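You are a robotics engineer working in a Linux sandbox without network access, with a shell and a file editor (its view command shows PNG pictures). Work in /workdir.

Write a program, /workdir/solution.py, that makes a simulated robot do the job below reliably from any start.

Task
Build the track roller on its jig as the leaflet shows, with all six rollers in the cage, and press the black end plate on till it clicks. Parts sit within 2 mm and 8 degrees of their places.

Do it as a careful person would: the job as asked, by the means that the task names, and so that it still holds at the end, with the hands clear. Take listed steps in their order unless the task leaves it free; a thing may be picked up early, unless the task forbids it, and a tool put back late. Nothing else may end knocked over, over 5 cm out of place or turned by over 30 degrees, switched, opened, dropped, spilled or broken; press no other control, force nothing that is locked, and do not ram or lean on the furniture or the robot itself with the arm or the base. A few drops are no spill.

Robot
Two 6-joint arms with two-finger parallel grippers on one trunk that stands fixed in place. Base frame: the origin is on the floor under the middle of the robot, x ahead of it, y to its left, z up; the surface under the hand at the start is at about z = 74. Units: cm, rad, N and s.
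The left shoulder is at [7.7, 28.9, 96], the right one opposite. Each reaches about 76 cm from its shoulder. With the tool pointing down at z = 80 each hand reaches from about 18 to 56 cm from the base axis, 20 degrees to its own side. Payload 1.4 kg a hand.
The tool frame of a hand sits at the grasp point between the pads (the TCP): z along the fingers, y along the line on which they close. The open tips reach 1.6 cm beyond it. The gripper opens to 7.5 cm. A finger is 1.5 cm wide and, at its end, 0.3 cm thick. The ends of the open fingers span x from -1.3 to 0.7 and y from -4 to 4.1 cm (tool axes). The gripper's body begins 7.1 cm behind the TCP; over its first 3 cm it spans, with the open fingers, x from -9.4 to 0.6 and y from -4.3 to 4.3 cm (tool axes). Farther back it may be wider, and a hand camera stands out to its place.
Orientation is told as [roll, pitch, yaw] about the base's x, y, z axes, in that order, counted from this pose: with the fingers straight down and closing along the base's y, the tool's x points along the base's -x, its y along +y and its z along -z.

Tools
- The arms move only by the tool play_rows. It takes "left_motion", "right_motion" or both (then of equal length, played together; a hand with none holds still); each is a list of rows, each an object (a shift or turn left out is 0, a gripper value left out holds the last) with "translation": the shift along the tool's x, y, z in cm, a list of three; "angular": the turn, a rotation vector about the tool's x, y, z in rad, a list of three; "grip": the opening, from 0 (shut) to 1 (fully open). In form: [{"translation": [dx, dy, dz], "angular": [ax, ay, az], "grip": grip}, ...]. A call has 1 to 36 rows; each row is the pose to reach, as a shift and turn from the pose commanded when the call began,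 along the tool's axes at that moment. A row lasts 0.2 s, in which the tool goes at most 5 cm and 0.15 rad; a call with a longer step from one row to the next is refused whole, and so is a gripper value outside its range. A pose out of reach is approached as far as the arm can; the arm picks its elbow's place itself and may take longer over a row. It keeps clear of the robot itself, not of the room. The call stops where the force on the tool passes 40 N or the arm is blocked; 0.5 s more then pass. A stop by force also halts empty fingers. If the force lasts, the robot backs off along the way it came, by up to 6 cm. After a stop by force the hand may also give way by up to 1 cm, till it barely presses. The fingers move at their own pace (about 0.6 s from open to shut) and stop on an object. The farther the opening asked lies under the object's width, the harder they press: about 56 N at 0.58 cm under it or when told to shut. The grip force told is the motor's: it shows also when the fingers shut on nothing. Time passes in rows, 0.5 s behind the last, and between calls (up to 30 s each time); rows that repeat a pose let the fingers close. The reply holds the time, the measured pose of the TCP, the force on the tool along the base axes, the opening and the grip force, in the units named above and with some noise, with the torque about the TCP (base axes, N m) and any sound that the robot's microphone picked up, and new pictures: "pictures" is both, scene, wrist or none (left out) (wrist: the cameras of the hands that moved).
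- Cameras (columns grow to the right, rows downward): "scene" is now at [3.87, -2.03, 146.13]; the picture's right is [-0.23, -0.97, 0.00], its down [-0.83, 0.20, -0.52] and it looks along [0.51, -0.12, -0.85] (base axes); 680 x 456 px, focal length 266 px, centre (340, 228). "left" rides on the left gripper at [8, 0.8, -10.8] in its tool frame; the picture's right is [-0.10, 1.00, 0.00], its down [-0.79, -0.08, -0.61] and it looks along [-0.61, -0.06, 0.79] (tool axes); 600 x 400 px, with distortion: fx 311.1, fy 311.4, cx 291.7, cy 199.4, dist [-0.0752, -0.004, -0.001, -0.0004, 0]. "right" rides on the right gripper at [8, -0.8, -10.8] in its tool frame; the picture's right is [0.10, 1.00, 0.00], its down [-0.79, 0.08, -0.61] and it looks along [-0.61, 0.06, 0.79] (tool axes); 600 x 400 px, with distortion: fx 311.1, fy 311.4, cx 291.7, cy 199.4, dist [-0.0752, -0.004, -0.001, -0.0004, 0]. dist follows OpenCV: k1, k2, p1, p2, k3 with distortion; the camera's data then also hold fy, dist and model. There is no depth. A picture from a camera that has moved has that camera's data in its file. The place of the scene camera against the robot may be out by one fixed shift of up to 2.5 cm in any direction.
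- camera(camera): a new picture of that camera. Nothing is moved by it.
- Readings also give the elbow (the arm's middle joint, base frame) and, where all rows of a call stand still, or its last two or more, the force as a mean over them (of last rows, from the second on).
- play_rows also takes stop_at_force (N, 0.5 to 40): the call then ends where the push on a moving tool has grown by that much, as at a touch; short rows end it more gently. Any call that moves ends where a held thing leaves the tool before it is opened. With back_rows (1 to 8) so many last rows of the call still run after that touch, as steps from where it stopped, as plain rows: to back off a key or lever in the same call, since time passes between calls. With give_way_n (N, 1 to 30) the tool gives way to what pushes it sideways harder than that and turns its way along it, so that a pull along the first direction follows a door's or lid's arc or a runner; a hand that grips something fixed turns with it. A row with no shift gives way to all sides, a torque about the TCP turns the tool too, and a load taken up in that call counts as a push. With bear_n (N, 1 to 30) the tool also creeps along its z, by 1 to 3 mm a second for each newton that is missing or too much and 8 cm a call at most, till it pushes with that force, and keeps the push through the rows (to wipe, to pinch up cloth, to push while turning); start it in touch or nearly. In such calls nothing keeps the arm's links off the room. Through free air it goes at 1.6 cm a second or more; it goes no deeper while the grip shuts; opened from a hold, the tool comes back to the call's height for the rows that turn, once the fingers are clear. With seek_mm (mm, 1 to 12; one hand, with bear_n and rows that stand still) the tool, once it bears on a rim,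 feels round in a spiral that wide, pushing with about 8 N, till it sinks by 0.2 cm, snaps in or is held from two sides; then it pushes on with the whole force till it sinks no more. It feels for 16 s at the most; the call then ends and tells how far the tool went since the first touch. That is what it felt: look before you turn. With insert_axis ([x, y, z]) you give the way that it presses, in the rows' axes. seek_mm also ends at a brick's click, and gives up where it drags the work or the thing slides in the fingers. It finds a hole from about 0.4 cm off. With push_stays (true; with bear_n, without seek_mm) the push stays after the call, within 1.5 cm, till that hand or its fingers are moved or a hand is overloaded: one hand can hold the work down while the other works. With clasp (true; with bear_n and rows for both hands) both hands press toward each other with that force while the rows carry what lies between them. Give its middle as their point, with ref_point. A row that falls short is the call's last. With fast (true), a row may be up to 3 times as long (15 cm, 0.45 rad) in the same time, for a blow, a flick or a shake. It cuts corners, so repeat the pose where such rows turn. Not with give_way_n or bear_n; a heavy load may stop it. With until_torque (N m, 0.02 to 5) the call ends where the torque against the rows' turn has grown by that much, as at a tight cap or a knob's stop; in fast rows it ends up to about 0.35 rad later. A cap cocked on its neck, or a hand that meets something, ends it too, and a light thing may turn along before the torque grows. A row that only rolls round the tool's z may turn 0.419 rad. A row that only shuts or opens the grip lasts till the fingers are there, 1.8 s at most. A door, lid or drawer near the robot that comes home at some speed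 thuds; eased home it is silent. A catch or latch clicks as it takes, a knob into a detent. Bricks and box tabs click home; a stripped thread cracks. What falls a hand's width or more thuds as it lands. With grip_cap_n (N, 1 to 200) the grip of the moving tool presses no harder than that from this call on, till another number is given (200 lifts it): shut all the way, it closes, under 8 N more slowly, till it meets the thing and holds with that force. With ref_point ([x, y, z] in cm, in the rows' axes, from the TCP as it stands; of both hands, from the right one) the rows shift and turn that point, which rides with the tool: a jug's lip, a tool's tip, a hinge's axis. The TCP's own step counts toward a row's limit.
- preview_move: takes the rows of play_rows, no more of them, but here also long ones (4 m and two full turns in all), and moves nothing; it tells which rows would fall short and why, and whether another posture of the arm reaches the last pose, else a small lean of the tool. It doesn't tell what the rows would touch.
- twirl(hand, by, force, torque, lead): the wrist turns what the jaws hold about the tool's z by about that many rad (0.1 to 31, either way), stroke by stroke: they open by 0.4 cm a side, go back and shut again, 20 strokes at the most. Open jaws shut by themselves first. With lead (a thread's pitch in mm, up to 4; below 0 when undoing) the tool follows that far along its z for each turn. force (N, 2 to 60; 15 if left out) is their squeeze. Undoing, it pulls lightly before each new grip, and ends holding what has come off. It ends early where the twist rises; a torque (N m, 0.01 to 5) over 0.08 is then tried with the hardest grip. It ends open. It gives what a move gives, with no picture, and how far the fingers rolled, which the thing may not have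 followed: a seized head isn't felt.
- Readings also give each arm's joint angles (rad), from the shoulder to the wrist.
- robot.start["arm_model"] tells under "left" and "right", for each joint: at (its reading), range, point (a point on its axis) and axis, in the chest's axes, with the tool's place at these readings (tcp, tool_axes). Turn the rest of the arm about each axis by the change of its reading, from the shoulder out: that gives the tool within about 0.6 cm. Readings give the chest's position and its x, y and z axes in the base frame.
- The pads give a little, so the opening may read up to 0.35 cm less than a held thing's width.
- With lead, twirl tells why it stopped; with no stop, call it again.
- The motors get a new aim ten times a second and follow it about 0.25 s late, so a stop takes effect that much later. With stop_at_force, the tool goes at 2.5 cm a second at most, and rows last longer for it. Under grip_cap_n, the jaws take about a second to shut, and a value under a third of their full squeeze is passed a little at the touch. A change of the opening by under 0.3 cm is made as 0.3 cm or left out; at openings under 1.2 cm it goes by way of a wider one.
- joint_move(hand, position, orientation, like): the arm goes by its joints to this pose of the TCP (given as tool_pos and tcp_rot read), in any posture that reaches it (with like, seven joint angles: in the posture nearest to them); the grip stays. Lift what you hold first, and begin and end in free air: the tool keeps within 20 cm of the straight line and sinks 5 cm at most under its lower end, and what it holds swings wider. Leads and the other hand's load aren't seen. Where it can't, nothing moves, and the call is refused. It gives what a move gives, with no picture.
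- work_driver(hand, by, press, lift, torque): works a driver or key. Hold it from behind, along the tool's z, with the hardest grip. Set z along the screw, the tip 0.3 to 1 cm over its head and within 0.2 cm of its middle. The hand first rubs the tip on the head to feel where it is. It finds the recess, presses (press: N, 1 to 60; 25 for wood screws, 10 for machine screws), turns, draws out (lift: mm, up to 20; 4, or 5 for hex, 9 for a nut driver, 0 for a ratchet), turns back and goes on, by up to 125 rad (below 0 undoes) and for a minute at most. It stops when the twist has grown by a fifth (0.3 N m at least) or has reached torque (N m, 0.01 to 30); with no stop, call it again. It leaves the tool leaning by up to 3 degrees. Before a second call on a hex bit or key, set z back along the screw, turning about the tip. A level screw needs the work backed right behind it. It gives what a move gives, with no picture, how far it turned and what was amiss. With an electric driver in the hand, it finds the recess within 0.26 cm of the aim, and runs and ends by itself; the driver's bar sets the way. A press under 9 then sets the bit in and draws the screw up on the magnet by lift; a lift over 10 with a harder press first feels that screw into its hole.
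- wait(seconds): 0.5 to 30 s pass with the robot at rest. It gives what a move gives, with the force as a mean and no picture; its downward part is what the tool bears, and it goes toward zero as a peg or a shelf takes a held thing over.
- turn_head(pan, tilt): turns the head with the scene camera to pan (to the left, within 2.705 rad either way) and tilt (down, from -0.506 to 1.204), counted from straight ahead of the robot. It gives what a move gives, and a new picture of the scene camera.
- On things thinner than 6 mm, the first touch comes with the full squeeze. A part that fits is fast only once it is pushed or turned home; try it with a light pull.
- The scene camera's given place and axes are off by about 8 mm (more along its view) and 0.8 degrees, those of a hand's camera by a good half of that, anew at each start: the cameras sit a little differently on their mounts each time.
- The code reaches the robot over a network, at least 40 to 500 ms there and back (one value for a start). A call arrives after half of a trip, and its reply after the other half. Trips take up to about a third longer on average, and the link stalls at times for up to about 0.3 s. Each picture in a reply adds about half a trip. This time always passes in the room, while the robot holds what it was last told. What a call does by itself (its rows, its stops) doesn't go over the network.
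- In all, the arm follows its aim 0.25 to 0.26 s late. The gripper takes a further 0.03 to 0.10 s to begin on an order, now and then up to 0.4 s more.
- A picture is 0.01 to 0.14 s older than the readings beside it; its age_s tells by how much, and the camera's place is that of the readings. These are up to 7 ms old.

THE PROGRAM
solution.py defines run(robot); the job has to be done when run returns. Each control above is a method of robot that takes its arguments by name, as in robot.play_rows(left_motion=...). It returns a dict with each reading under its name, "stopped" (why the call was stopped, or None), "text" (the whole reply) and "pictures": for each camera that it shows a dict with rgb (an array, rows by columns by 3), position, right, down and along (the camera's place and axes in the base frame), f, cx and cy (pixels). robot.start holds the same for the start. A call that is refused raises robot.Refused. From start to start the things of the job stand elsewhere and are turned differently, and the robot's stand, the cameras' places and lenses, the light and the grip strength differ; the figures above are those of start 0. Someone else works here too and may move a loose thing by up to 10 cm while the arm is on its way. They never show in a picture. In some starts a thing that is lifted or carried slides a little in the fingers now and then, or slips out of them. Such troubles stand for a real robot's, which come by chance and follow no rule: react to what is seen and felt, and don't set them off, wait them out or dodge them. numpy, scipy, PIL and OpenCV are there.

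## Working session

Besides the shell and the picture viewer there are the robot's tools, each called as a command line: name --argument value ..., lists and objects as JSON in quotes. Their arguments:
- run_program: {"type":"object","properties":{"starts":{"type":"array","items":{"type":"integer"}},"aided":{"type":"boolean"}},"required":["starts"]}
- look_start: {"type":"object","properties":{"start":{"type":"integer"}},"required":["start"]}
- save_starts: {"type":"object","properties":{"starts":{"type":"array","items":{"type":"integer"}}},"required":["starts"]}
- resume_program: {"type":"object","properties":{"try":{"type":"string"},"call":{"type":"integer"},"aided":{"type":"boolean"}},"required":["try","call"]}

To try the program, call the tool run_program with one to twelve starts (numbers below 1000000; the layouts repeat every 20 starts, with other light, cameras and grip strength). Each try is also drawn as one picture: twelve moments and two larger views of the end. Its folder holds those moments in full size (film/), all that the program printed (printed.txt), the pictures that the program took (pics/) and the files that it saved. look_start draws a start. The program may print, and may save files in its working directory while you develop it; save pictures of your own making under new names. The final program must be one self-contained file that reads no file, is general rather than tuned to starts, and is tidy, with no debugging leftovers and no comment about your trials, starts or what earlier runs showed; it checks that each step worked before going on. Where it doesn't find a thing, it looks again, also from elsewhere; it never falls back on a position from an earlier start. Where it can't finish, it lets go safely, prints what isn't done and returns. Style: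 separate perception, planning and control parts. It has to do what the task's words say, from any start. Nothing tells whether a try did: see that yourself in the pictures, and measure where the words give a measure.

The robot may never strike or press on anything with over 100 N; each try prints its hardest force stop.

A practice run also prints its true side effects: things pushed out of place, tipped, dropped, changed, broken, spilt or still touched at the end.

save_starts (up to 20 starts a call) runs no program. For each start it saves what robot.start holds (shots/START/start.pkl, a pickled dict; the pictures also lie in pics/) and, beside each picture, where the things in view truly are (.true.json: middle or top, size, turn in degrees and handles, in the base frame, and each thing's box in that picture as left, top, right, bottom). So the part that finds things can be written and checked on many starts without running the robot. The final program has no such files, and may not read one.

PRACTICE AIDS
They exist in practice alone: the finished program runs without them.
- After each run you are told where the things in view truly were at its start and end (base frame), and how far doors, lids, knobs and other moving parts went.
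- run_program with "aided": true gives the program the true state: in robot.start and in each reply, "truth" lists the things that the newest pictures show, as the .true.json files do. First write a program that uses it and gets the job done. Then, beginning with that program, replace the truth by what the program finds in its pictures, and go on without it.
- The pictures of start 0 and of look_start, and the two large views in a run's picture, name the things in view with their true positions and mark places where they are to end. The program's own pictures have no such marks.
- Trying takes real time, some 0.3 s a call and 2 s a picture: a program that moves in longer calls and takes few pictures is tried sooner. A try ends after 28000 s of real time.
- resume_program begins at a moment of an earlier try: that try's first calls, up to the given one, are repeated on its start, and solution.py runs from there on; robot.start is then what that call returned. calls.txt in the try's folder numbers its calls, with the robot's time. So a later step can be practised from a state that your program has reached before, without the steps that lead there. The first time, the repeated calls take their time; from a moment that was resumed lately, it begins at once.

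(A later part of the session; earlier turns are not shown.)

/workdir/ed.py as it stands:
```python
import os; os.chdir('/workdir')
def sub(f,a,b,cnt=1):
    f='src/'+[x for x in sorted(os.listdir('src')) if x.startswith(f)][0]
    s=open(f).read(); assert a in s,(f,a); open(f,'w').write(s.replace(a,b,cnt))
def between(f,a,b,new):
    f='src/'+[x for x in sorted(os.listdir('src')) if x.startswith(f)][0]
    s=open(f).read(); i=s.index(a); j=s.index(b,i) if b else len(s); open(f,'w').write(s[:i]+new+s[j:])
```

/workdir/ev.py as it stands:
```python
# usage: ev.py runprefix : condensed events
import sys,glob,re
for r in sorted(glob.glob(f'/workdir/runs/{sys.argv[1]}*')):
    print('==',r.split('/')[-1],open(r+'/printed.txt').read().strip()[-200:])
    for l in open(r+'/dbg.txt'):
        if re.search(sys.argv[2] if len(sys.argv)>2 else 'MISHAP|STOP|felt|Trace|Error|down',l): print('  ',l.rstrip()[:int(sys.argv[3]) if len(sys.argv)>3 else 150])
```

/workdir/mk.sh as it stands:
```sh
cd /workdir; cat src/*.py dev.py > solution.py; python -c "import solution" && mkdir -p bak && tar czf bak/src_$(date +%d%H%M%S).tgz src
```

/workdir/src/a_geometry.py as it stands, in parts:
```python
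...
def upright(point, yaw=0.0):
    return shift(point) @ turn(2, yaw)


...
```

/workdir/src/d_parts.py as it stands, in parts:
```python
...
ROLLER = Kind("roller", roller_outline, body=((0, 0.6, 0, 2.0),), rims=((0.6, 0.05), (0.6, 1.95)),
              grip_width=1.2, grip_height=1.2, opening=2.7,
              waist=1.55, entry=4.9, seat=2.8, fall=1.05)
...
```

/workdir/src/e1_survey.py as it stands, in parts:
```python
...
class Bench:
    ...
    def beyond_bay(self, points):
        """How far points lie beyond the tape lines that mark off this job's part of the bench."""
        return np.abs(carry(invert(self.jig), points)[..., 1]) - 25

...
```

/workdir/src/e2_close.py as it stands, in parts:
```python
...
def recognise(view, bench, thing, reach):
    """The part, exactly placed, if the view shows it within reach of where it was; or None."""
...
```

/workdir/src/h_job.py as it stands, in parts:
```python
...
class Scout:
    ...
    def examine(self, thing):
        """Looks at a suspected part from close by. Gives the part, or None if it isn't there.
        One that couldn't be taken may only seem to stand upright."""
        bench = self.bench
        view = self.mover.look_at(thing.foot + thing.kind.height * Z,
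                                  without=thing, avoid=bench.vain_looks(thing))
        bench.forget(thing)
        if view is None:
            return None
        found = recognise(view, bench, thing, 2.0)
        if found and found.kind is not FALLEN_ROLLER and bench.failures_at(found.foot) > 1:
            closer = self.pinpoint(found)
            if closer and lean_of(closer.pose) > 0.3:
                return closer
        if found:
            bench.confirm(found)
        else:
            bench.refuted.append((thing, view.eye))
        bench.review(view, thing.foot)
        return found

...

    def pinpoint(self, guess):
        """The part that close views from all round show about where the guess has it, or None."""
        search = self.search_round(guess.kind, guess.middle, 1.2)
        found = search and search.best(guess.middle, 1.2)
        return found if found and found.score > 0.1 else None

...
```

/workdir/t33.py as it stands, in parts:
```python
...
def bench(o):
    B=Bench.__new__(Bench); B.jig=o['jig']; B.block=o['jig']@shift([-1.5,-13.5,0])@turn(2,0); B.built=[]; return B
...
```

```bash
cd /workdir && cat src/f_plan.py
```

```text
# ======================================================================================
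# Planning
# ======================================================================================

TILTS = np.radians([-33, -24, -12, 0, 8, 15, 22, 29, 36, 43, 50])
RIGHTING_TILTS = np.radians([(-25, 50), (-21, 53), (-17, 55)])
RISE = 2.5
PRESS_OPENING, PRESS_FORCE = 3.0, 30


def hand_points(opening):
    """Points on the skin of the hand, in the tool's frame, densest at the fingertips. Given
    several openings, the fingers are there at each."""
    points = []
    for z in (TIP, 1.3, 1.0, 0.6, 0.1, -0.5, -1.2, -2.0, -2.7, -3.8, -4.7, -6.0):
        xs = np.linspace(finger_back(z), TIP_FRONT, 4 if z > 0 else 6)
        points += [(x, side * (gap / 2 + depth), z) for x, gap, side, depth
                   in product(xs, np.atleast_1d(opening), (1, -1), (0, finger_thickness(z)))]
    points += [(x, y, -7.1) for x in (-9.4, -6, -3, TIP_FRONT) for y in (-4.4, -2, 0, 2, 4.4)]
    points += [(x, y, z) for x, z in ((4, -10.1), (8, -10.1), (10.1, -12.2), (9, -15))
               for y in (-2.9, 0, 2.9)]
    points += [(-4.4 + 3.5 * x, 3.5 * y, z) for x, y, _ in spoke(np.arange(8) * np.pi / 4)
               for z in (-13, -18, -23)]
    return np.array(points)


def skin(opening, load=None):
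    """Points on the hand and on the part it holds, in the tool's frame."""
    return np.vstack([hand_points(opening)] + ([carry(load.pose, load.kind.skin)] if load else []))


def stand_off(model, tool, points):
    """How far the tool has to move out to pass the platform on its way up or down."""
    spots = model.on_base(tool[None], points)
    low = spots[spots[..., 2] < PLATFORM_TOP + 0.5]
    return float(np.max(PLATFORM + 2.3 - low[:, 0], initial=0))


def way_up(tools):
    """From where a hand comes down, for each cm of height: from straight above, or along
    its fingers if they lean far back, as they do to reach under something."""
    return np.where(tools[..., 2, :1] > 0.48, tools[..., :3, 2] / tools[..., 2, 2:3], Z)


def grasp_pose(kind, foot, yaw, tilt):
    """The tool pose(s) that hold a part whose underside is at foot."""
    yaw, tilt = np.broadcast_arrays(yaw, tilt)
    pad = 0.05 + 0.2 * np.clip(tilt / 0.5, -1, 1)
    if kind is FALLEN_ROLLER:
        pad = np.where(tilt <= RIGHTING_TILTS[-1, 0], 0.35, pad - 0.3)
    ahead = TIP * np.sin(tilt) - pad * np.cos(tilt)
    below = TIP * np.cos(tilt) + np.maximum(TIP_FRONT * np.sin(tilt), TIP_BACK * np.sin(tilt))
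    point = foot - ahead[..., None] * spoke(yaw) + (kind.grip_height + below)[..., None] * Z
    return hand_pose(point, yaw, tilt)


def grasp_yaws(kind, pose):
    """The turns of the hand at which the fingers may take a part."""
    if kind.facets:
        return heading_of(pose) + np.arange(kind.facets) * 2 * np.pi / kind.facets
    return np.radians(np.arange(0, 360, 10))


@dataclass
class Move:
    """A way to take a thing and put it down: the arm, its yaw and tilt at either end, and
    where the part is to be."""

    cost: float
    side: str = None
    take: tuple = None
    put: tuple = None
    goal: np.ndarray = None


class Planner:
    """Chooses arms, grasps and paths that keep clear of the bench's things. It shuns poses
    like those in failures."""

    TOO_COSTLY = 12.0

    def __init__(self, bench, models):
        self.bench, self.models = bench, models
        self.failures = {side: [] for side in models}

    def reach_cost(self, side, tools, rise):
        model = self.models[side]
        angles = model.angles(np.stack([tools, shift(rise * Z) @ tools]))
        slack = model.kin.slack(angles).min(0)
        contorted = (0.5 * angles[0, :, 4] ** 2
                     + 5 * ramp(-angles[0, :, 1], 0.35, 0.55) * ramp(angles[0, :, 2], 1.9, 2.15))
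        return np.where(slack > 0.035, 2 * np.exp(-np.abs(slack) / 0.12) + contorted, np.inf)

    def clearance(self, side, tools, points, without=None):
        """How far the points keep from known solids, and how far above unknown things.
        The robot itself insists on a gap at the platform."""
        spots = carried(tools, points)
        room = np.where(points[:, 2] < -3, spots[..., 2] - TABLE - 0.5, 9).min(1)
        for solid in self.bench.solids(without):
            near = solid.beyond(place_of(tools)) < 18
            if near.any():
                room[near] = np.minimum(room[near], solid.distance(spots[near]).min(1))
        for height in (0, 2.2):
            raised = shift(height * way_up(tools)) @ tools
            true, reckoned = off_platform(self.models[side].on_base(raised, points))
            gap = np.where(points[:, 2] < -4, 1.5, 0.9)
            room = np.minimum(room, np.minimum(true - 0.4, reckoned - gap).min(1))
        heights = self.bench.grid.lookup(self.bench.heights, spots)
        return room, np.where(heights > 0, spots[..., 2] - TABLE - heights, 9).min(1)

    def sight_cost(self, side, tools, point, without=None):
        """Above zero where something stands between the camera and the point."""
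        model = self.models[side]
        eyes = place_of(tools @ model.mount())
        rays = point + (eyes[:, None] - point) * np.linspace(0.1, 1, 25)[:, None]
        room = np.min([solid.distance(rays) for solid in self.bench.solids(without)]
                      + [off_platform(rays - model.origin) - 0.5], axis=0)
        return ramp(-room.min(1), -1.0, 0.0)

    def cost(self, side, tools, opening, without=None, rise=6.0, dip=3.5):
        """How awkward each pose is for an arm; infinite where it can't be taken. dip: how far
        the hand may go below the height that unknown things could have."""
        costs = self.reach_cost(side, tools, rise)
        able = np.isfinite(costs)
        if able.any():
            room, headroom = self.clearance(side, tools[able], hand_points(opening), without)
            cramped = 0.8 / (np.clip(room, 0, 2) + 0.1) + 2 * np.maximum(1.5 - headroom, 0)
            costs[able] += np.where((room > 0.12) & (headroom > -dip), cramped, np.inf)
        for failed in self.failures[side]:
            alike = np.einsum("nij,ij->n", tools[:, :3, :3], failed[:3, :3]) > 1 + 2 * np.cos(0.4)
            costs += 2.0 * (alike & (apart(place_of(tools), place_of(failed)) < 3.5))
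        return costs

    def grasp_costs(self, side, kind, pose, tilts, opening, without=None):
        """For each tilt, the least cost of holding a part at pose, and the yaw for it."""
        yaws = grasp_yaws(kind, pose)
        tools = grasp_pose(kind, place_of(pose), yaws, tilts[:, None]).reshape(-1, 4, 4)
        costs = self.cost(side, tools, opening, without)
        raised = shift(2 * Z) @ tools
        costs += 2 * self.sight_cost(side, raised, place_of(pose) + (kind.height + 1) * Z, without)
        if apart(place_of(pose), self.bench.axis) < 3:
            jig = invert(raised @ self.models[side].mount()) @ self.bench.jig
            costs += 3 * ramp(-jig[:, 1, 3] / jig[:, 2, 3], 0.38, 0.6)
        costs = costs.reshape(len(tilts), -1)
        return costs.min(1), yaws[costs.argmin(1)]

    def mounting(self, thing, last_side=None):
        """The best move of a part onto the jig. A roller is best seen with the hand upright."""
        kind = thing.kind
        if kind is FALLEN_ROLLER or thing.askew:
            return Move(np.inf)
        goals = [seat @ shift(kind.fall * Z) for seat in self.bench.seats(kind)]
        dislike = np.where(TILTS < 0.55, 3 * np.tan(0.6 + np.clip(TILTS, 0, 0.55)) - 2, np.inf)
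        return self.transfer(thing, goals, last_side, dislike if kind is ROLLER else 0)

    def transfer(self, thing, goals, last_side=None, dislike=0):
        """The best move of a thing to one of the goal poses. dislike: a cost for each tilt."""
        best, kind = Move(np.inf), thing.kind
        openings = [release_opening(kind)] + [kind.grip_width] * (kind is ROLLER)
        for side in self.models:
            take, take_yaws = self.grasp_costs(side, kind, thing.pose, TILTS, kind.opening, thing)
            take += 4 * (TILTS - 0.1) ** 2 + dislike + 0.5 * (side != last_side)
            for goal in goals if np.isfinite(take).any() else ():
                put, put_yaws = self.grasp_costs(side, kind, goal, TILTS, openings, thing)
                k = np.argmin(take + put)
                if take[k] + put[k] < best.cost:
                    best = Move(take[k] + put[k], side,
                                (take_yaws[k], TILTS[k]), (put_yaws[k], TILTS[k]), goal)
        return best

    def righting(self, thing):
        """The best move that stands a fallen roller up, by tilting the hand that holds it."""
        best, (first, last) = Move(np.inf), RIGHTING_TILTS.T
        yaws = np.radians(np.arange(0, 360, 15))
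        for side in self.models:
            take, take_yaws = self.grasp_costs(side, FALLEN_ROLLER,
                                               thing.pose, first, ROLLER.opening, thing)
            for k in np.flatnonzero(np.isfinite(take)):
                for spot in self.free_spots(thing, 16):
                    tools = righted_pose(first[k], spot, yaws, last[k])
                    put = (self.cost(side, tools, ROLLER.opening, thing)
                           + 0.03 * apart(spot, thing.foot))
                    if take[k] + put.min() < best.cost:
                        best = Move(take[k] + put.min(), side, (take_yaws[k], first[k]),
                                    (yaws[put.argmin()], last[k]), upright(spot))
        return best

    def free_spots(self, thing, count):
        """Places on the bare table, within easy reach, with the most room round them."""
        bench = self.bench
        cells = bench.grid.points(TABLE)[::8, ::8]
        room = np.min([bench.distance_to((bench.heights > 0) | bench.scenery)[::8, ::8]]
                      + [solid.beyond(cells) for solid in bench.solids(thing)], axis=0)
        reach = np.min([np.abs(apart(cells, model.kin.base) - 38)
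                        for model in self.models.values()], axis=0)
        fit = ((room > thing.kind.radius + 2.5) & (cells[..., 0] > PLATFORM + 10)
               & (apart(cells, bench.axis) > 11) & (bench.beyond_bay(cells) < -5))
        worth = (np.minimum(room, 8) - 0.5 * np.maximum(reach - 4, 0)
                 - 0.1 * apart(cells, thing.foot))
        spots = []
        for spot in cells[fit][np.argsort(-worth[fit])]:
            if len(spots) < count and all(apart(spot, other) > 4 for other in spots + [thing.foot]):
                spots.append(spot)
        return spots

    def relay(self, thing, last_side=None):
        """The best move to a free spot, from where the next one will be easier."""
        goals = []
        for spot in self.free_spots(thing, 16):
            shoulder = min((model.kin.base for model in self.models.values()),
                           key=lambda base: apart(base, spot))
            goals.append(upright(spot, np.arctan2(*(spot - shoulder)[1::-1])))
        if thing.kind is FALLEN_ROLLER:
            goals.sort(key=lambda goal: min(
                self.grasp_costs(side, thing.kind, goal,
                                 RIGHTING_TILTS[:, 0], ROLLER.opening, thing)[0].min()
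                for side in self.models))
        return self.transfer(thing, goals[:4], last_side)

    def rescue(self, thing):
        """The arm and tool pose that take a part across its level diameter, however it lies, so
        that a tilt of the hand will set it up. A roller may have to be pinched lengthwise
        instead, or with the edges of the fingers."""
        kind, pose = thing.part, thing.as_part.pose
        small = kind is ROLLER
        turns, tilts, bites, slides = grid_of(
            np.radians(np.arange(0, 360, 10)), np.radians(np.arange(-35, 56, 5)),
            (-0.2, 0, 0.2, 0.4, 0.7), (0, -0.35, 0.35) if small else 0)
        yaws = heading_of(pose) + turns
        axes = pose[:3, 2] @ hand_pose(0 * Z, yaws, tilts)[:, :3, :3]
        skew = np.abs(axes[:, 1])
        lengthwise = (np.abs(np.sin(turns)) > 0.99) & (skew > 0.5) & small
        upright_tilts = np.arctan2(-axes[:, 0], -axes[:, 2])
        dislike = np.select([skew < 0.12, lengthwise],
                            [3 * (upright_tilts - 0.1) ** 2 + 20 * skew, 12], np.inf)
        dislike += (np.interp(bites, (-0.2, 0.2, 0.7), (30 if small else np.inf, 3, 0))
                    + 8 * np.abs(slides))
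        grips = carry(pose, np.outer(np.where(lengthwise, kind.height / 2, kind.waist), Z))
        tools = (hand_pose(grips, yaws, tilts)
                 @ shift(np.outer(bites - TIP, Z) + np.outer(slides, X)))
        tools, dislike = tools[np.isfinite(dislike)], dislike[np.isfinite(dislike)]
        costs = {side: dislike + self.cost(side, tools, rescue_opening(kind), thing)
                 for side in self.models}
        return self.cheapest(dict.fromkeys(costs, tools), costs)

    def shoving(self, thing):
        """The arm, and the tool's first and last pose, for pushing a roller out of a tight
        spot with the shut fingertips; Nones if there is no way."""
        ways, lengths, sides, turns, tilts = grid_of(
            np.radians(np.arange(0, 360, 12)), (1.3, 3.0, 6.0), (0, -0.5, 0.5, -0.9, 0.9),
            np.arange(4) * np.pi / 2, np.radians([-20, 0, 29]))
        ahead, foot = spoke(ways), self.bench.ground(thing.middle)
        if thing.part is not ROLLER or thing.middle[2] > foot[2] + 1.5:
            return None, None
        track = foot + 0.3 * Z + np.linspace(0, 1, 9)[:, None, None] * lengths[:, None] * ahead
        room = np.min([solid.beyond(track)
                       for solid in self.bench.solids(thing) if solid.top > foot[2]], axis=0)
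        free = room.min(0) > min(room[0, 0], 1.0) - 0.1
        dislike = (3 * np.maximum(3 - room[-1], 0) + 0.3 * lengths
                   + 3 * np.abs(sides) + 4 * (tilts - 0.1) ** 2)
        tools = (hand_pose(foot + sides[:, None] * np.cross(Z, ahead), ways + turns, tilts)
                 @ shift(-TIP * Z))
        tools = shift(np.outer(0.35 + TIP_FRONT * np.abs(np.sin(tilts)), Z)) @ tools
        strokes = (shift(np.linspace(-1.9, lengths - 1.2, 5)[..., None] * ahead) @ tools)[:, free]
        costs = {side: dislike[free]
                 + np.max([self.cost(side, poses, 0, thing) for poses in strokes], axis=0)
                 for side in self.models}
        return self.cheapest(dict.fromkeys(costs, strokes[[0, -1]].swapaxes(0, 1)), costs)

    def unloading(self, side, load):
        """The tool pose that puts the held part on a free spot, as upright as may be; or None."""
        yaws, tilts = grid_of(np.radians(np.arange(0, 360, 20)),
                              np.radians(np.arange(-70, 76, 2.5)))
        tools = hand_pose(0 * Z, yaws, tilts)
        parts = tools @ load.pose
        hand, part = (carried(*points)[..., 2].min(1) for points in (
            (tools, hand_points(FULL_OPENING)), (parts, load.kind.skin)))
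        falls = np.maximum(part - hand + np.where(np.abs(tilts - 0.15) < 0.7, 0.15, 0.9), 0)
        leans = np.arccos(np.clip(parts[:, 2, 2], -1, 1))
        if load.kind is ROLLER:
            leans = np.minimum(leans, np.abs(leans - np.pi / 2) + 0.5)
        dislike = 10 * leans + 30 * np.maximum(leans - 1.15, 0) + 3 * falls
        tools = shift(np.outer(falls - part, Z) - place_of(parts) * (X + Y)) @ tools
        likely = dislike < dislike.min() + 4
        spots = self.free_spots(Thing(load.kind, upright(self.bench.axis)), 12)
        if not spots:
            return None
        tools = np.vstack([shift(spot) @ tools[likely] for spot in spots])
        costs = (np.tile(dislike[likely], len(spots))
                 + self.cost(side, tools, rescue_opening(load.kind)))
        return self.cheapest({side: tools}, {side: costs})[1]

    def pressing(self, last_side=None):
        """The arm and tool pose in which the fingertips stand on the seated end plate."""
        yaws = np.radians(np.arange(0, 360, 10))
        tools = hand_pose(self.bench.axis + (END_PLATE.seat + END_PLATE.height + TIP) * Z,
                          yaws, 0 * yaws)
        costs = {side: self.cost(side, shift(0.6 * Z) @ tools, PRESS_OPENING)
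                 + 0.5 * (side != last_side)
                 for side in self.models}
        return self.cheapest(dict.fromkeys(costs, tools), costs)

    @staticmethod
    def cheapest(tools, costs):
        """The arm and pose of the least cost; Nones if no arm can take any."""
        least, side = min((costs[side].min(initial=np.inf), side) for side in costs)
        return (side, tools[side][costs[side].argmin()]) if np.isfinite(least) else (None, None)

    def sweep(self):
        """Points whose close views cover the job's part of the bench, the nearest first."""
        points = carry(self.bench.jig, [(x, y, 0) for x in (-20, -7, 9) for y in (-17, 0, 17)])
        points[:, 0] = np.maximum(points[:, 0], PLATFORM + 5)
        return [point + 5 * Z for point in points]

    def aimed(self, side, point, yaws, tilts, aims):
        """Tool poses in which the point lies at aims, given in the camera's frame."""
        return hand_pose(point, yaws, tilts) @ shift(-carry(self.models[side].mount(), aims))

    def viewpoint(self, point, reach, last_side=None, without=None, avoid=()):
        """The arm and tool pose for a steep, close look at what is within reach of a point, not
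        from the places in avoid."""
        yaws, tilts, slopes, ranges = grid_of(
            np.radians(np.arange(0, 360, 15)), np.radians(np.arange(-25, 51, 12.5)),
            (-0.3, -0.17), max(17.5, 2.2 * reach) + np.array([0, 3.5, 7.5]))
        tools, costs = {}, {}
        for side, model in self.models.items():
            tools[side] = self.aimed(side, point, yaws, tilts,
                                     ranges[:, None] * (Z + np.outer(slopes, Y)))
            eyes = place_of(tools[side] @ model.mount())
            costs[side] = (self.cost(side, tools[side], FULL_OPENING, None, RISE, 0) + 0.15 * ranges
                           + 3 * apart(eyes, point) / np.maximum(eyes[:, 2] - point[2], 1)
                           + 8 * self.sight_cost(side, tools[side], point, without)
                           + sum(4 * ramp(-np.linalg.norm(eyes - eye, axis=1), -12, -4)
                                 for eye in avoid)
                           + 1.5 * (side != last_side))
        return self.cheapest(tools, costs)

    def tour(self, side, count, rng):
        """Tool poses from which the arm's camera sees the jig in many different ways."""
        yaws, tilts, across, down, ranges = rng.uniform(
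            (-np.pi, -0.4, -0.35, -0.38, 18), (np.pi, 0.6, 0.35, -0.25, 27), (4000, 5)).T
        aims = unit(np.c_[across, down, np.ones_like(down)]) * ranges[:, None]
        tools = self.aimed(side, self.bench.axis + Z, yaws, tilts, aims)
        tools = tools[self.reach_cost(side, tools, RISE) < 1.5]
        room, headroom = self.clearance(side, tools, hand_points(FULL_OPENING))
        tools = tools[(room > 3.0) & (headroom > 3.5) & (tools[:, 2, 3] > TABLE + 9)][:count]
        return tools[np.argsort(self.models[side].angles(tools)[:, 5])]

    def route(self, side, start, end, opening, load=None):
        """Joint rows from start to end, lifted over whatever is between. load: the part
        that rides with the tool."""
        model, bench = self.models[side], self.bench
        first, last = model.tool(start), model.tool(end)
        count = int(max(np.abs(end - start).max() / 0.07,
                        1.2 * np.linalg.norm(place_of(last - first)) / 2.2)) + 2
        angles = np.linspace(start, end, count)
        tools = np.array([model.tool(row) for row in angles])
        points = skin(opening, load)
        spots = carried(tools, points)
        tallest = max([kind.height for kind in PARTS
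                       if bench.missing(kind) - (load is not None and kind is load.kind)] + [2.0])
        heights = bench.grid.lookup(ndimage.maximum_filter(bench.heights, 11), spots)
        roof = TABLE + np.maximum(heights, tallest)
        for solid in bench.solids():
            roof = np.where(solid.beyond(spots) < 2.0, np.maximum(roof, solid.top), roof)
        roof[model.on_base(tools, points)[..., 0].min(0) < PLATFORM + 1.9] = PLATFORM_TOP + 0.8
        needed = np.maximum(roof + (2.5 if load is None else 1.4) - spots[..., 2], 0).max(1)
        steps = np.abs(np.arange(count) - np.arange(count)[:, None])
        lifts = (needed - 1.0 * np.maximum(steps - 1, 0)).max(1)
        up, down = (np.arange(0, lifts[k], 1.0) for k in (0, -1))
        path = np.vstack([shift(np.outer(up, Z)) @ first, shift(np.outer(lifts, Z)) @ tools,
                          shift(np.outer(down[::-1], Z)) @ last])
        return list(np.clip(model.angles(path), *(model.kin.limits + [0.01, -0.01]).T))[1:]


def release_opening(kind):
    return kind.grip_width + 0.6 if kind is ROLLER else kind.opening


def rescue_opening(kind):
    return min(2 * kind.radius + 2.0, FULL_OPENING)


def righted_pose(first_tilt, spot, yaw, tilt):
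    """The tool pose(s) that stand a fallen roller, taken at first_tilt, on its edge at spot."""
    middle = carry(invert(grasp_pose(FALLEN_ROLLER, 0 * Z, 0.0, first_tilt)), ROLLER.radius * Z)
    lean = np.pi / 2 - (tilt - first_tilt)
    height = ROLLER.height / 2 * np.cos(lean) + ROLLER.radius * np.sin(lean)
    return hand_pose(spot + height * Z + 0 * spoke(yaw), yaw, tilt) @ shift(-middle)
```

```bash
cd /workdir && cat src/g_arm.py
```

```text
# ======================================================================================
# Control: moving the arms
# ======================================================================================


class Mishap(Exception):
    """A step went wrong in a way that another attempt may mend."""


class Arm:
    """Moves one arm along joint paths and makes up for the friction in its joints.

    Each joint is commanded ahead by what it trails, and exact poses are always entered
    from the same side. What is left of the error goes into the believed command.
    """

    TRAIL = np.array([0.004, 0.020, 0.010, 0.008, 0.010, 0.014])
    SIDEWAYS = np.array([1.0, 0, 0, 0, 1.0, 1.0])
    WIND_UP = 0.018
    ROWS_A_CALL = 36

    def __init__(self, robot, side):
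        self.robot, self.side = robot, side
        self.kin = Kinematics(robot.start, side)
        self.grip, self.clicks = 1.0, 0
        self.read(robot.start)
        self.forget_command()

    def read(self, reply):
        tool = shift(reply[self.side + "_tool_pos"])
        tool[:3, :3] = Rotation.from_euler("xyz", reply[self.side + "_tcp_rot"]).as_matrix()
        self.angles = self.kin.angles(tool @ FINGERS_DOWN)
        self.width = float(reply[self.side + "_width"])
        self.clicks += any(sound in str(reply.get("heard")) for sound in ("snap", "click"))
        self.reply = reply

    def forget_command(self):
        """After a stop the command is unknown: take it to be where the arm is."""
        self.command, self.goal = self.angles.copy(), self.angles.copy()
        self.course = np.zeros(6)

    def send(self, steps, **options):
        rows = [{"translation": step[:3].tolist(), "angular": step[3:].tolist(), "grip": self.grip}
                for step in steps]
        try:
            self.read(self.robot.play_rows(**{self.side + "_motion": rows}, **options))
        except self.robot.Refused as refusal:
            self.forget_command()
            raise Mishap(f"a move was refused: {refusal}") from refusal

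    def press(self, force, back):
        """Bears along the fingers till something clicks, then eases the command back till
        the tool has come away by back."""
        clicks = self.clicks
        for _ in range(2):
            self.send(np.zeros((25, 6)), bear_n=force)
            dbg('  bear', self.reply[self.side + '_contact_force'], self.reply[self.side + '_tool_pos'], self.reply.get('heard')) #dbg
            if self.clicks > clicks or self.reply["stopped"]:
                break
        pressed = self.kin.tool(self.angles)
        for _ in range(24):
            self.send(np.outer([0.4, 0.8, 1.2], np.r_[-Z, 0, 0, 0]))
            if step_between(pressed, self.kin.tool(self.angles))[2] < -back:
                break
        dbg('  back', self.reply[self.side + '_contact_force'], self.reply[self.side + '_tool_pos']) #dbg
        self.forget_command()

    def play(self, commands, **options):
        """Plays rows of joint commands. Tells whether they ran to their end."""
        commands = [row for start, end in zip([self.command] + commands, commands)
                    for row in self.rows_between(start, end, 4.4, 0.135)]
        for first in range(0, len(commands), self.ROWS_A_CALL):
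            part = commands[first:first + self.ROWS_A_CALL]
            start = self.kin.tool(self.command)
            steps = [step_between(start, pose) for pose in self.kin.tool(np.array(part))]
            self.send(steps, **options)
            self.command = np.array(part[-1])
            short = ("out of reach" in self.reply["text"]
                     and np.abs(self.angles - self.command).max() > 0.06)
            if self.reply["stopped"] or short:
                self.forget_command()
                return False
        return True

    def rows_between(self, start, end, pace, swing=0.075):
        """Joint rows from start to end, with at most pace cm and swing rad in each."""
        step = step_between(self.kin.tool(start), self.kin.tool(end))
        count = max(np.linalg.norm(step[:3]) / pace, np.linalg.norm(step[3:]) / swing,
                    np.abs(end - start).max() / swing)
        return list(np.linspace(start, end, int(count) + 2)[1:])

    def follow(self, rows, learn=0.0, **options):
        """Goes through joint rows, and makes up for that share of the error at the end."""
        commands, run = [], np.zeros(6)
        for row in rows:
            move = row - self.goal
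            course = np.where(np.abs(move) > 4e-4, np.sign(move), self.course)
            run = np.where(course == self.course, run, 0) + np.abs(move)
            self.goal, self.course = row, course
            commands.append(row + course * self.TRAIL)
        if not self.play(commands + commands[-1:], **options):
            return False
        self.command = self.command + np.where(run > 0.012, self.angles - self.goal, 0) * learn
        return True


class Hand:
    """An arm together with its model: it goes to true poses, grips and looks."""

    def __init__(self, robot, side):
        self.robot, self.side, self.arm = robot, side, Arm(robot, side)
        stated = stated_pose(robot.start["pictures"][side])
        self.model = ArmModel(self.arm.kin, invert(self.arm.kin.tool(self.arm.angles)) @ stated)
        self.rest = np.array([0.95 if side == "left" else -0.95, -0.15, 1.55, 1.6, 0, 0])
        self.load, self.errand = None, self.tool

    @property
    def tool(self):
        return self.model.tool(self.arm.angles)

    @property
    def aim(self):
        return self.model.tool(self.arm.goal)

    def angles(self, tools):
        return np.clip(self.model.angles(tools), *(self.arm.kin.limits + [0.005, -0.005]).T)

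    def picture(self):
        self.arm.play([self.arm.command], pictures="wrist")
        return self.arm.reply["pictures"][self.side], self.arm.angles, self.arm.width

    def view(self, picture=None):
        picture, angles, width = picture or self.picture()
        dbg(pose=self.model.camera(angles), tool=self.model.tool(angles), width=width, load=self.load and (self.load.kind.name, self.load.pose)) #dbg
        return View(picture, self.model.camera(angles),
                    [hand_blocker(self.model.tool(angles), width + 0.1), self.model.in_platform])

    @property
    def holds(self):
        return self.load is not None and self.arm.width > self.load.kind.grip_width - 0.6

    @property
    def carried(self):
        """The held part, where it now is in the room."""
        return Thing(self.load.kind, self.tool @ self.load.pose)

    def follow(self, rows, learn=1.0, **options):
        self.errand = self.model.tool(rows[-1])
        ran = self.arm.follow(rows, learn, **options)
        if self.load and not self.holds:
            raise Mishap(f"the {self.load.kind.name} left the fingers")
        if not ran:
            reason = self.arm.reply["stopped"] or "out of reach"
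            raise Mishap(f"the {self.side} arm was stopped: {reason}")

    def line(self, start, end, pace):
        """Joint rows along the straight line between two sets of angles."""
        first = self.model.tool(start)
        step = step_between(first, self.model.tool(end))
        shares = np.linspace(0, 1, int(np.linalg.norm(step[:3]) / pace) + 2)[1:]
        rows = self.angles(np.array([first @ nudge(share * step) for share in shares]))
        rows += np.outer(shares, end - rows[-1]) + np.outer(1 - shares, start - self.angles(first))
        return list(np.where(Arm.SIDEWAYS, start + np.outer(shares, end - start), rows))

    def above(self, angles, height=RISE):
        """The angles that lift the tool by height, slanting away from the platform if that
        is close. But for this, the joints that move the tool sideways stay as they are."""
        lifted = shift(height * Z) @ self.model.tool(angles)
        out = min(stand_off(self.model, lifted, skin(self.arm.width, self.load)), height)
        return self.angles(shift(out * X) @ lifted) + Arm.SIDEWAYS * (angles - self.angles(lifted))

    def rise(self, height):
        self.follow(self.line(self.arm.goal, self.above(self.arm.goal, max(height, 0)), 0.6), 0.0)

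    def stroke(self, tool, pace=0.35, slant=0 * Z):
        """Goes down to a pose. The joints that move the tool sideways are left alone, but for
        making up the level offset slant."""
        end = self.angles(tool)
        end = np.where(Arm.SIDEWAYS, self.arm.goal + end - self.angles(shift(slant) @ tool), end)
        self.follow(self.line(self.arm.goal, end, pace), 0.0)

    def enter(self, tool, learn=1.0):
        """Comes down to a nearby pose, with each joint arriving from its usual side."""
        end = self.angles(tool)
        top, wind_up = self.above(end), Arm.SIDEWAYS * Arm.WIND_UP
        below = place_of(tool)[2] + RISE - place_of(self.aim)[2]
        start = self.above(self.arm.goal, max(below - 1, 0))
        self.follow(self.line(self.arm.goal, start, 0.8)
                    + self.arm.rows_between(start, top - wind_up, 1.0)
                    + [top - share * wind_up for share in (1, 0.6, 0.25, 0)]
                    + self.line(top, end, 0.4), learn)

    def settle(self, tool, tolerance=0.05):
        """Enters a pose over again until the motors read that the fingertips are there."""
        for attempt in range(5):
            self.enter(tool, 0.5 if attempt else 1.0)
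            off = apart(carry(self.tool, TIP * Z), carry(tool, TIP * Z))
            if off < tolerance * (1 + attempt / 3):
                return

    def open(self, opening):
        self.load = None
        self.move_fingers(opening)

    def move_fingers(self, opening):
        self.arm.grip = opening / FULL_OPENING
        self.arm.play([self.arm.command] * 3)
```

```bash
cd /workdir && python - <<'E'
from ed import *
sub('h_','''        One that couldn't be taken may only seem to stand upright."""''','''        Beyond the bay, other jobs' things may pass for a roller. And a part that couldn't be
        taken may only seem to stand upright."""''')
sub('h_','''        found = recognise(view, bench, thing, 2.0)
        if found and found.kind''','''        found = recognise(view, bench, thing, 2.0)
        if found and found.part is ROLLER and bench.beyond_bay(found.foot) > 1.5:
            found = self.pinpoint(found.as_part, 0.15) and found
        if found and found.kind''')
sub('h_','''    def pinpoint(self, guess):''','''    def pinpoint(self, guess, least=0.1):''')
sub('h_','''found if found and found.score > 0.1 else None''','''found if found and found.score > least else None''')
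E
sh mk.sh; python ev.py 033 'MISHAP|STOP' ; grep -n "" runs/033_start423/dbg.txt | sed -n '1,0p'; awk '$1>=190 && $1<=215' runs/033_start423/dbg.txt | cut -c1-170
```

```text
== 033_start412 The track roller is built.
== 033_start413 The track roller is built.
== 033_start414 The track roller is built.
   463 MISHAP the roller sits awry in the fingers
== 033_start415 The track roller is built.
== 033_start416 The track roller is built.
== 033_start417 The track roller is built.
== 033_start418 The track roller is built.
== 033_start419 The track roller is built.
== 033_start423 The track roller is built.
   202 MISHAP the fingers missed the roller
   522 MISHAP the end plate doesn't go in
== 033_start424 Not done: the left arm was stopped: stopped in row 16 (left hand): the arm was blocked (hand on something outside); the commanded pose is now the measured one; not fitted: 1 x roller, 1 x end plate.
   466 MISHAP the roller is out of reach
   716 MISHAP the roller is out of reach
   859 MISHAP the fallen roller is no longer there
   1053 MISHAP the roller is out of reach
   1241 MISHAP the roller is out of reach
   1384 STOPPED stopped in row 5 (left hand): the force on the tool passed its limit at 40 N (the readings are from after the stop); the commanded pose i
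   1384 MISHAP the left arm was stopped: stopped in row 5 (left hand): the force on the tool passed its limit at 40 N (the readings are from after the st
   1386 MISHAP the left arm was stopped: out of reach
   1397 MISHAP the roller is out of reach
   1408 MISHAP the roller is out of reach
   1413 MISHAP the roller is out of reach
   1530 STOPPED stopped in row 16 (left hand): the arm was blocked (hand on something outside); the commanded pose is now the measured one
   1530 MISHAP the left arm was stopped: stopped in row 16 (left hand): the arm was blocked (hand on something outside); the commanded pose is now the me
== 033_start426 The track roller is built.
   182 MISHAP the roller is no longer there
== 033_start433 The track roller is built.
   300 STOPPED stopped in row 10 (left hand): the held thing left the tool; the commanded pose is now the measured one
   300 MISHAP the roller left the fingers
   316 STOPPED stopped in row 4 (left hand): the held thing left the tool; the commanded pose is now the measured one
   316 MISHAP the roller left the fingers
   332 STOPPED stopped in row 24 (left hand): the held thing left the tool; the commanded pose is now the measured one
   332 MISHAP the roller left the fingers
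1:34 calibrated right 10 [0.4 0.4 0.6 0.4 0.2 0.1]
192 locate roller 0.28 1.00 [6.2 1.7 -0.0]
192   off [-3.0 -4.3 -3.8]
196 locate roller 0.28 1.00 [4.6 -2.9 0.0]
196   off [-5.1 0.8 -1.7]
198 locate roller 0.49 1.00 [5.1 -2.3 0.0]
198   off [-4.2 0.4 -2.5]
201   shut 0.00 [-0.7 0.1 -0.7]
202 MISHAP the fingers missed the roller
207 recognise roller [46.0 12.8 74.0] 1.00 [[0.99 [-0.2 0.0 0.0]]]
207 locate roller 0.62 1.00 [0.5 0.2 -0.0]
207 TAKE roller [45.8 12.8 74.0] left 2.00 [70.0 0.0] [210.0 0.0]
211 locate roller 0.65 1.00 [-1.4 0.1 -0.0]
211   off [1.6 -1.8 7.2]
214 locate roller 0.70 1.00 [0.2 -0.3 -0.0]
214   off [-0.6 -0.0 1.3]
```

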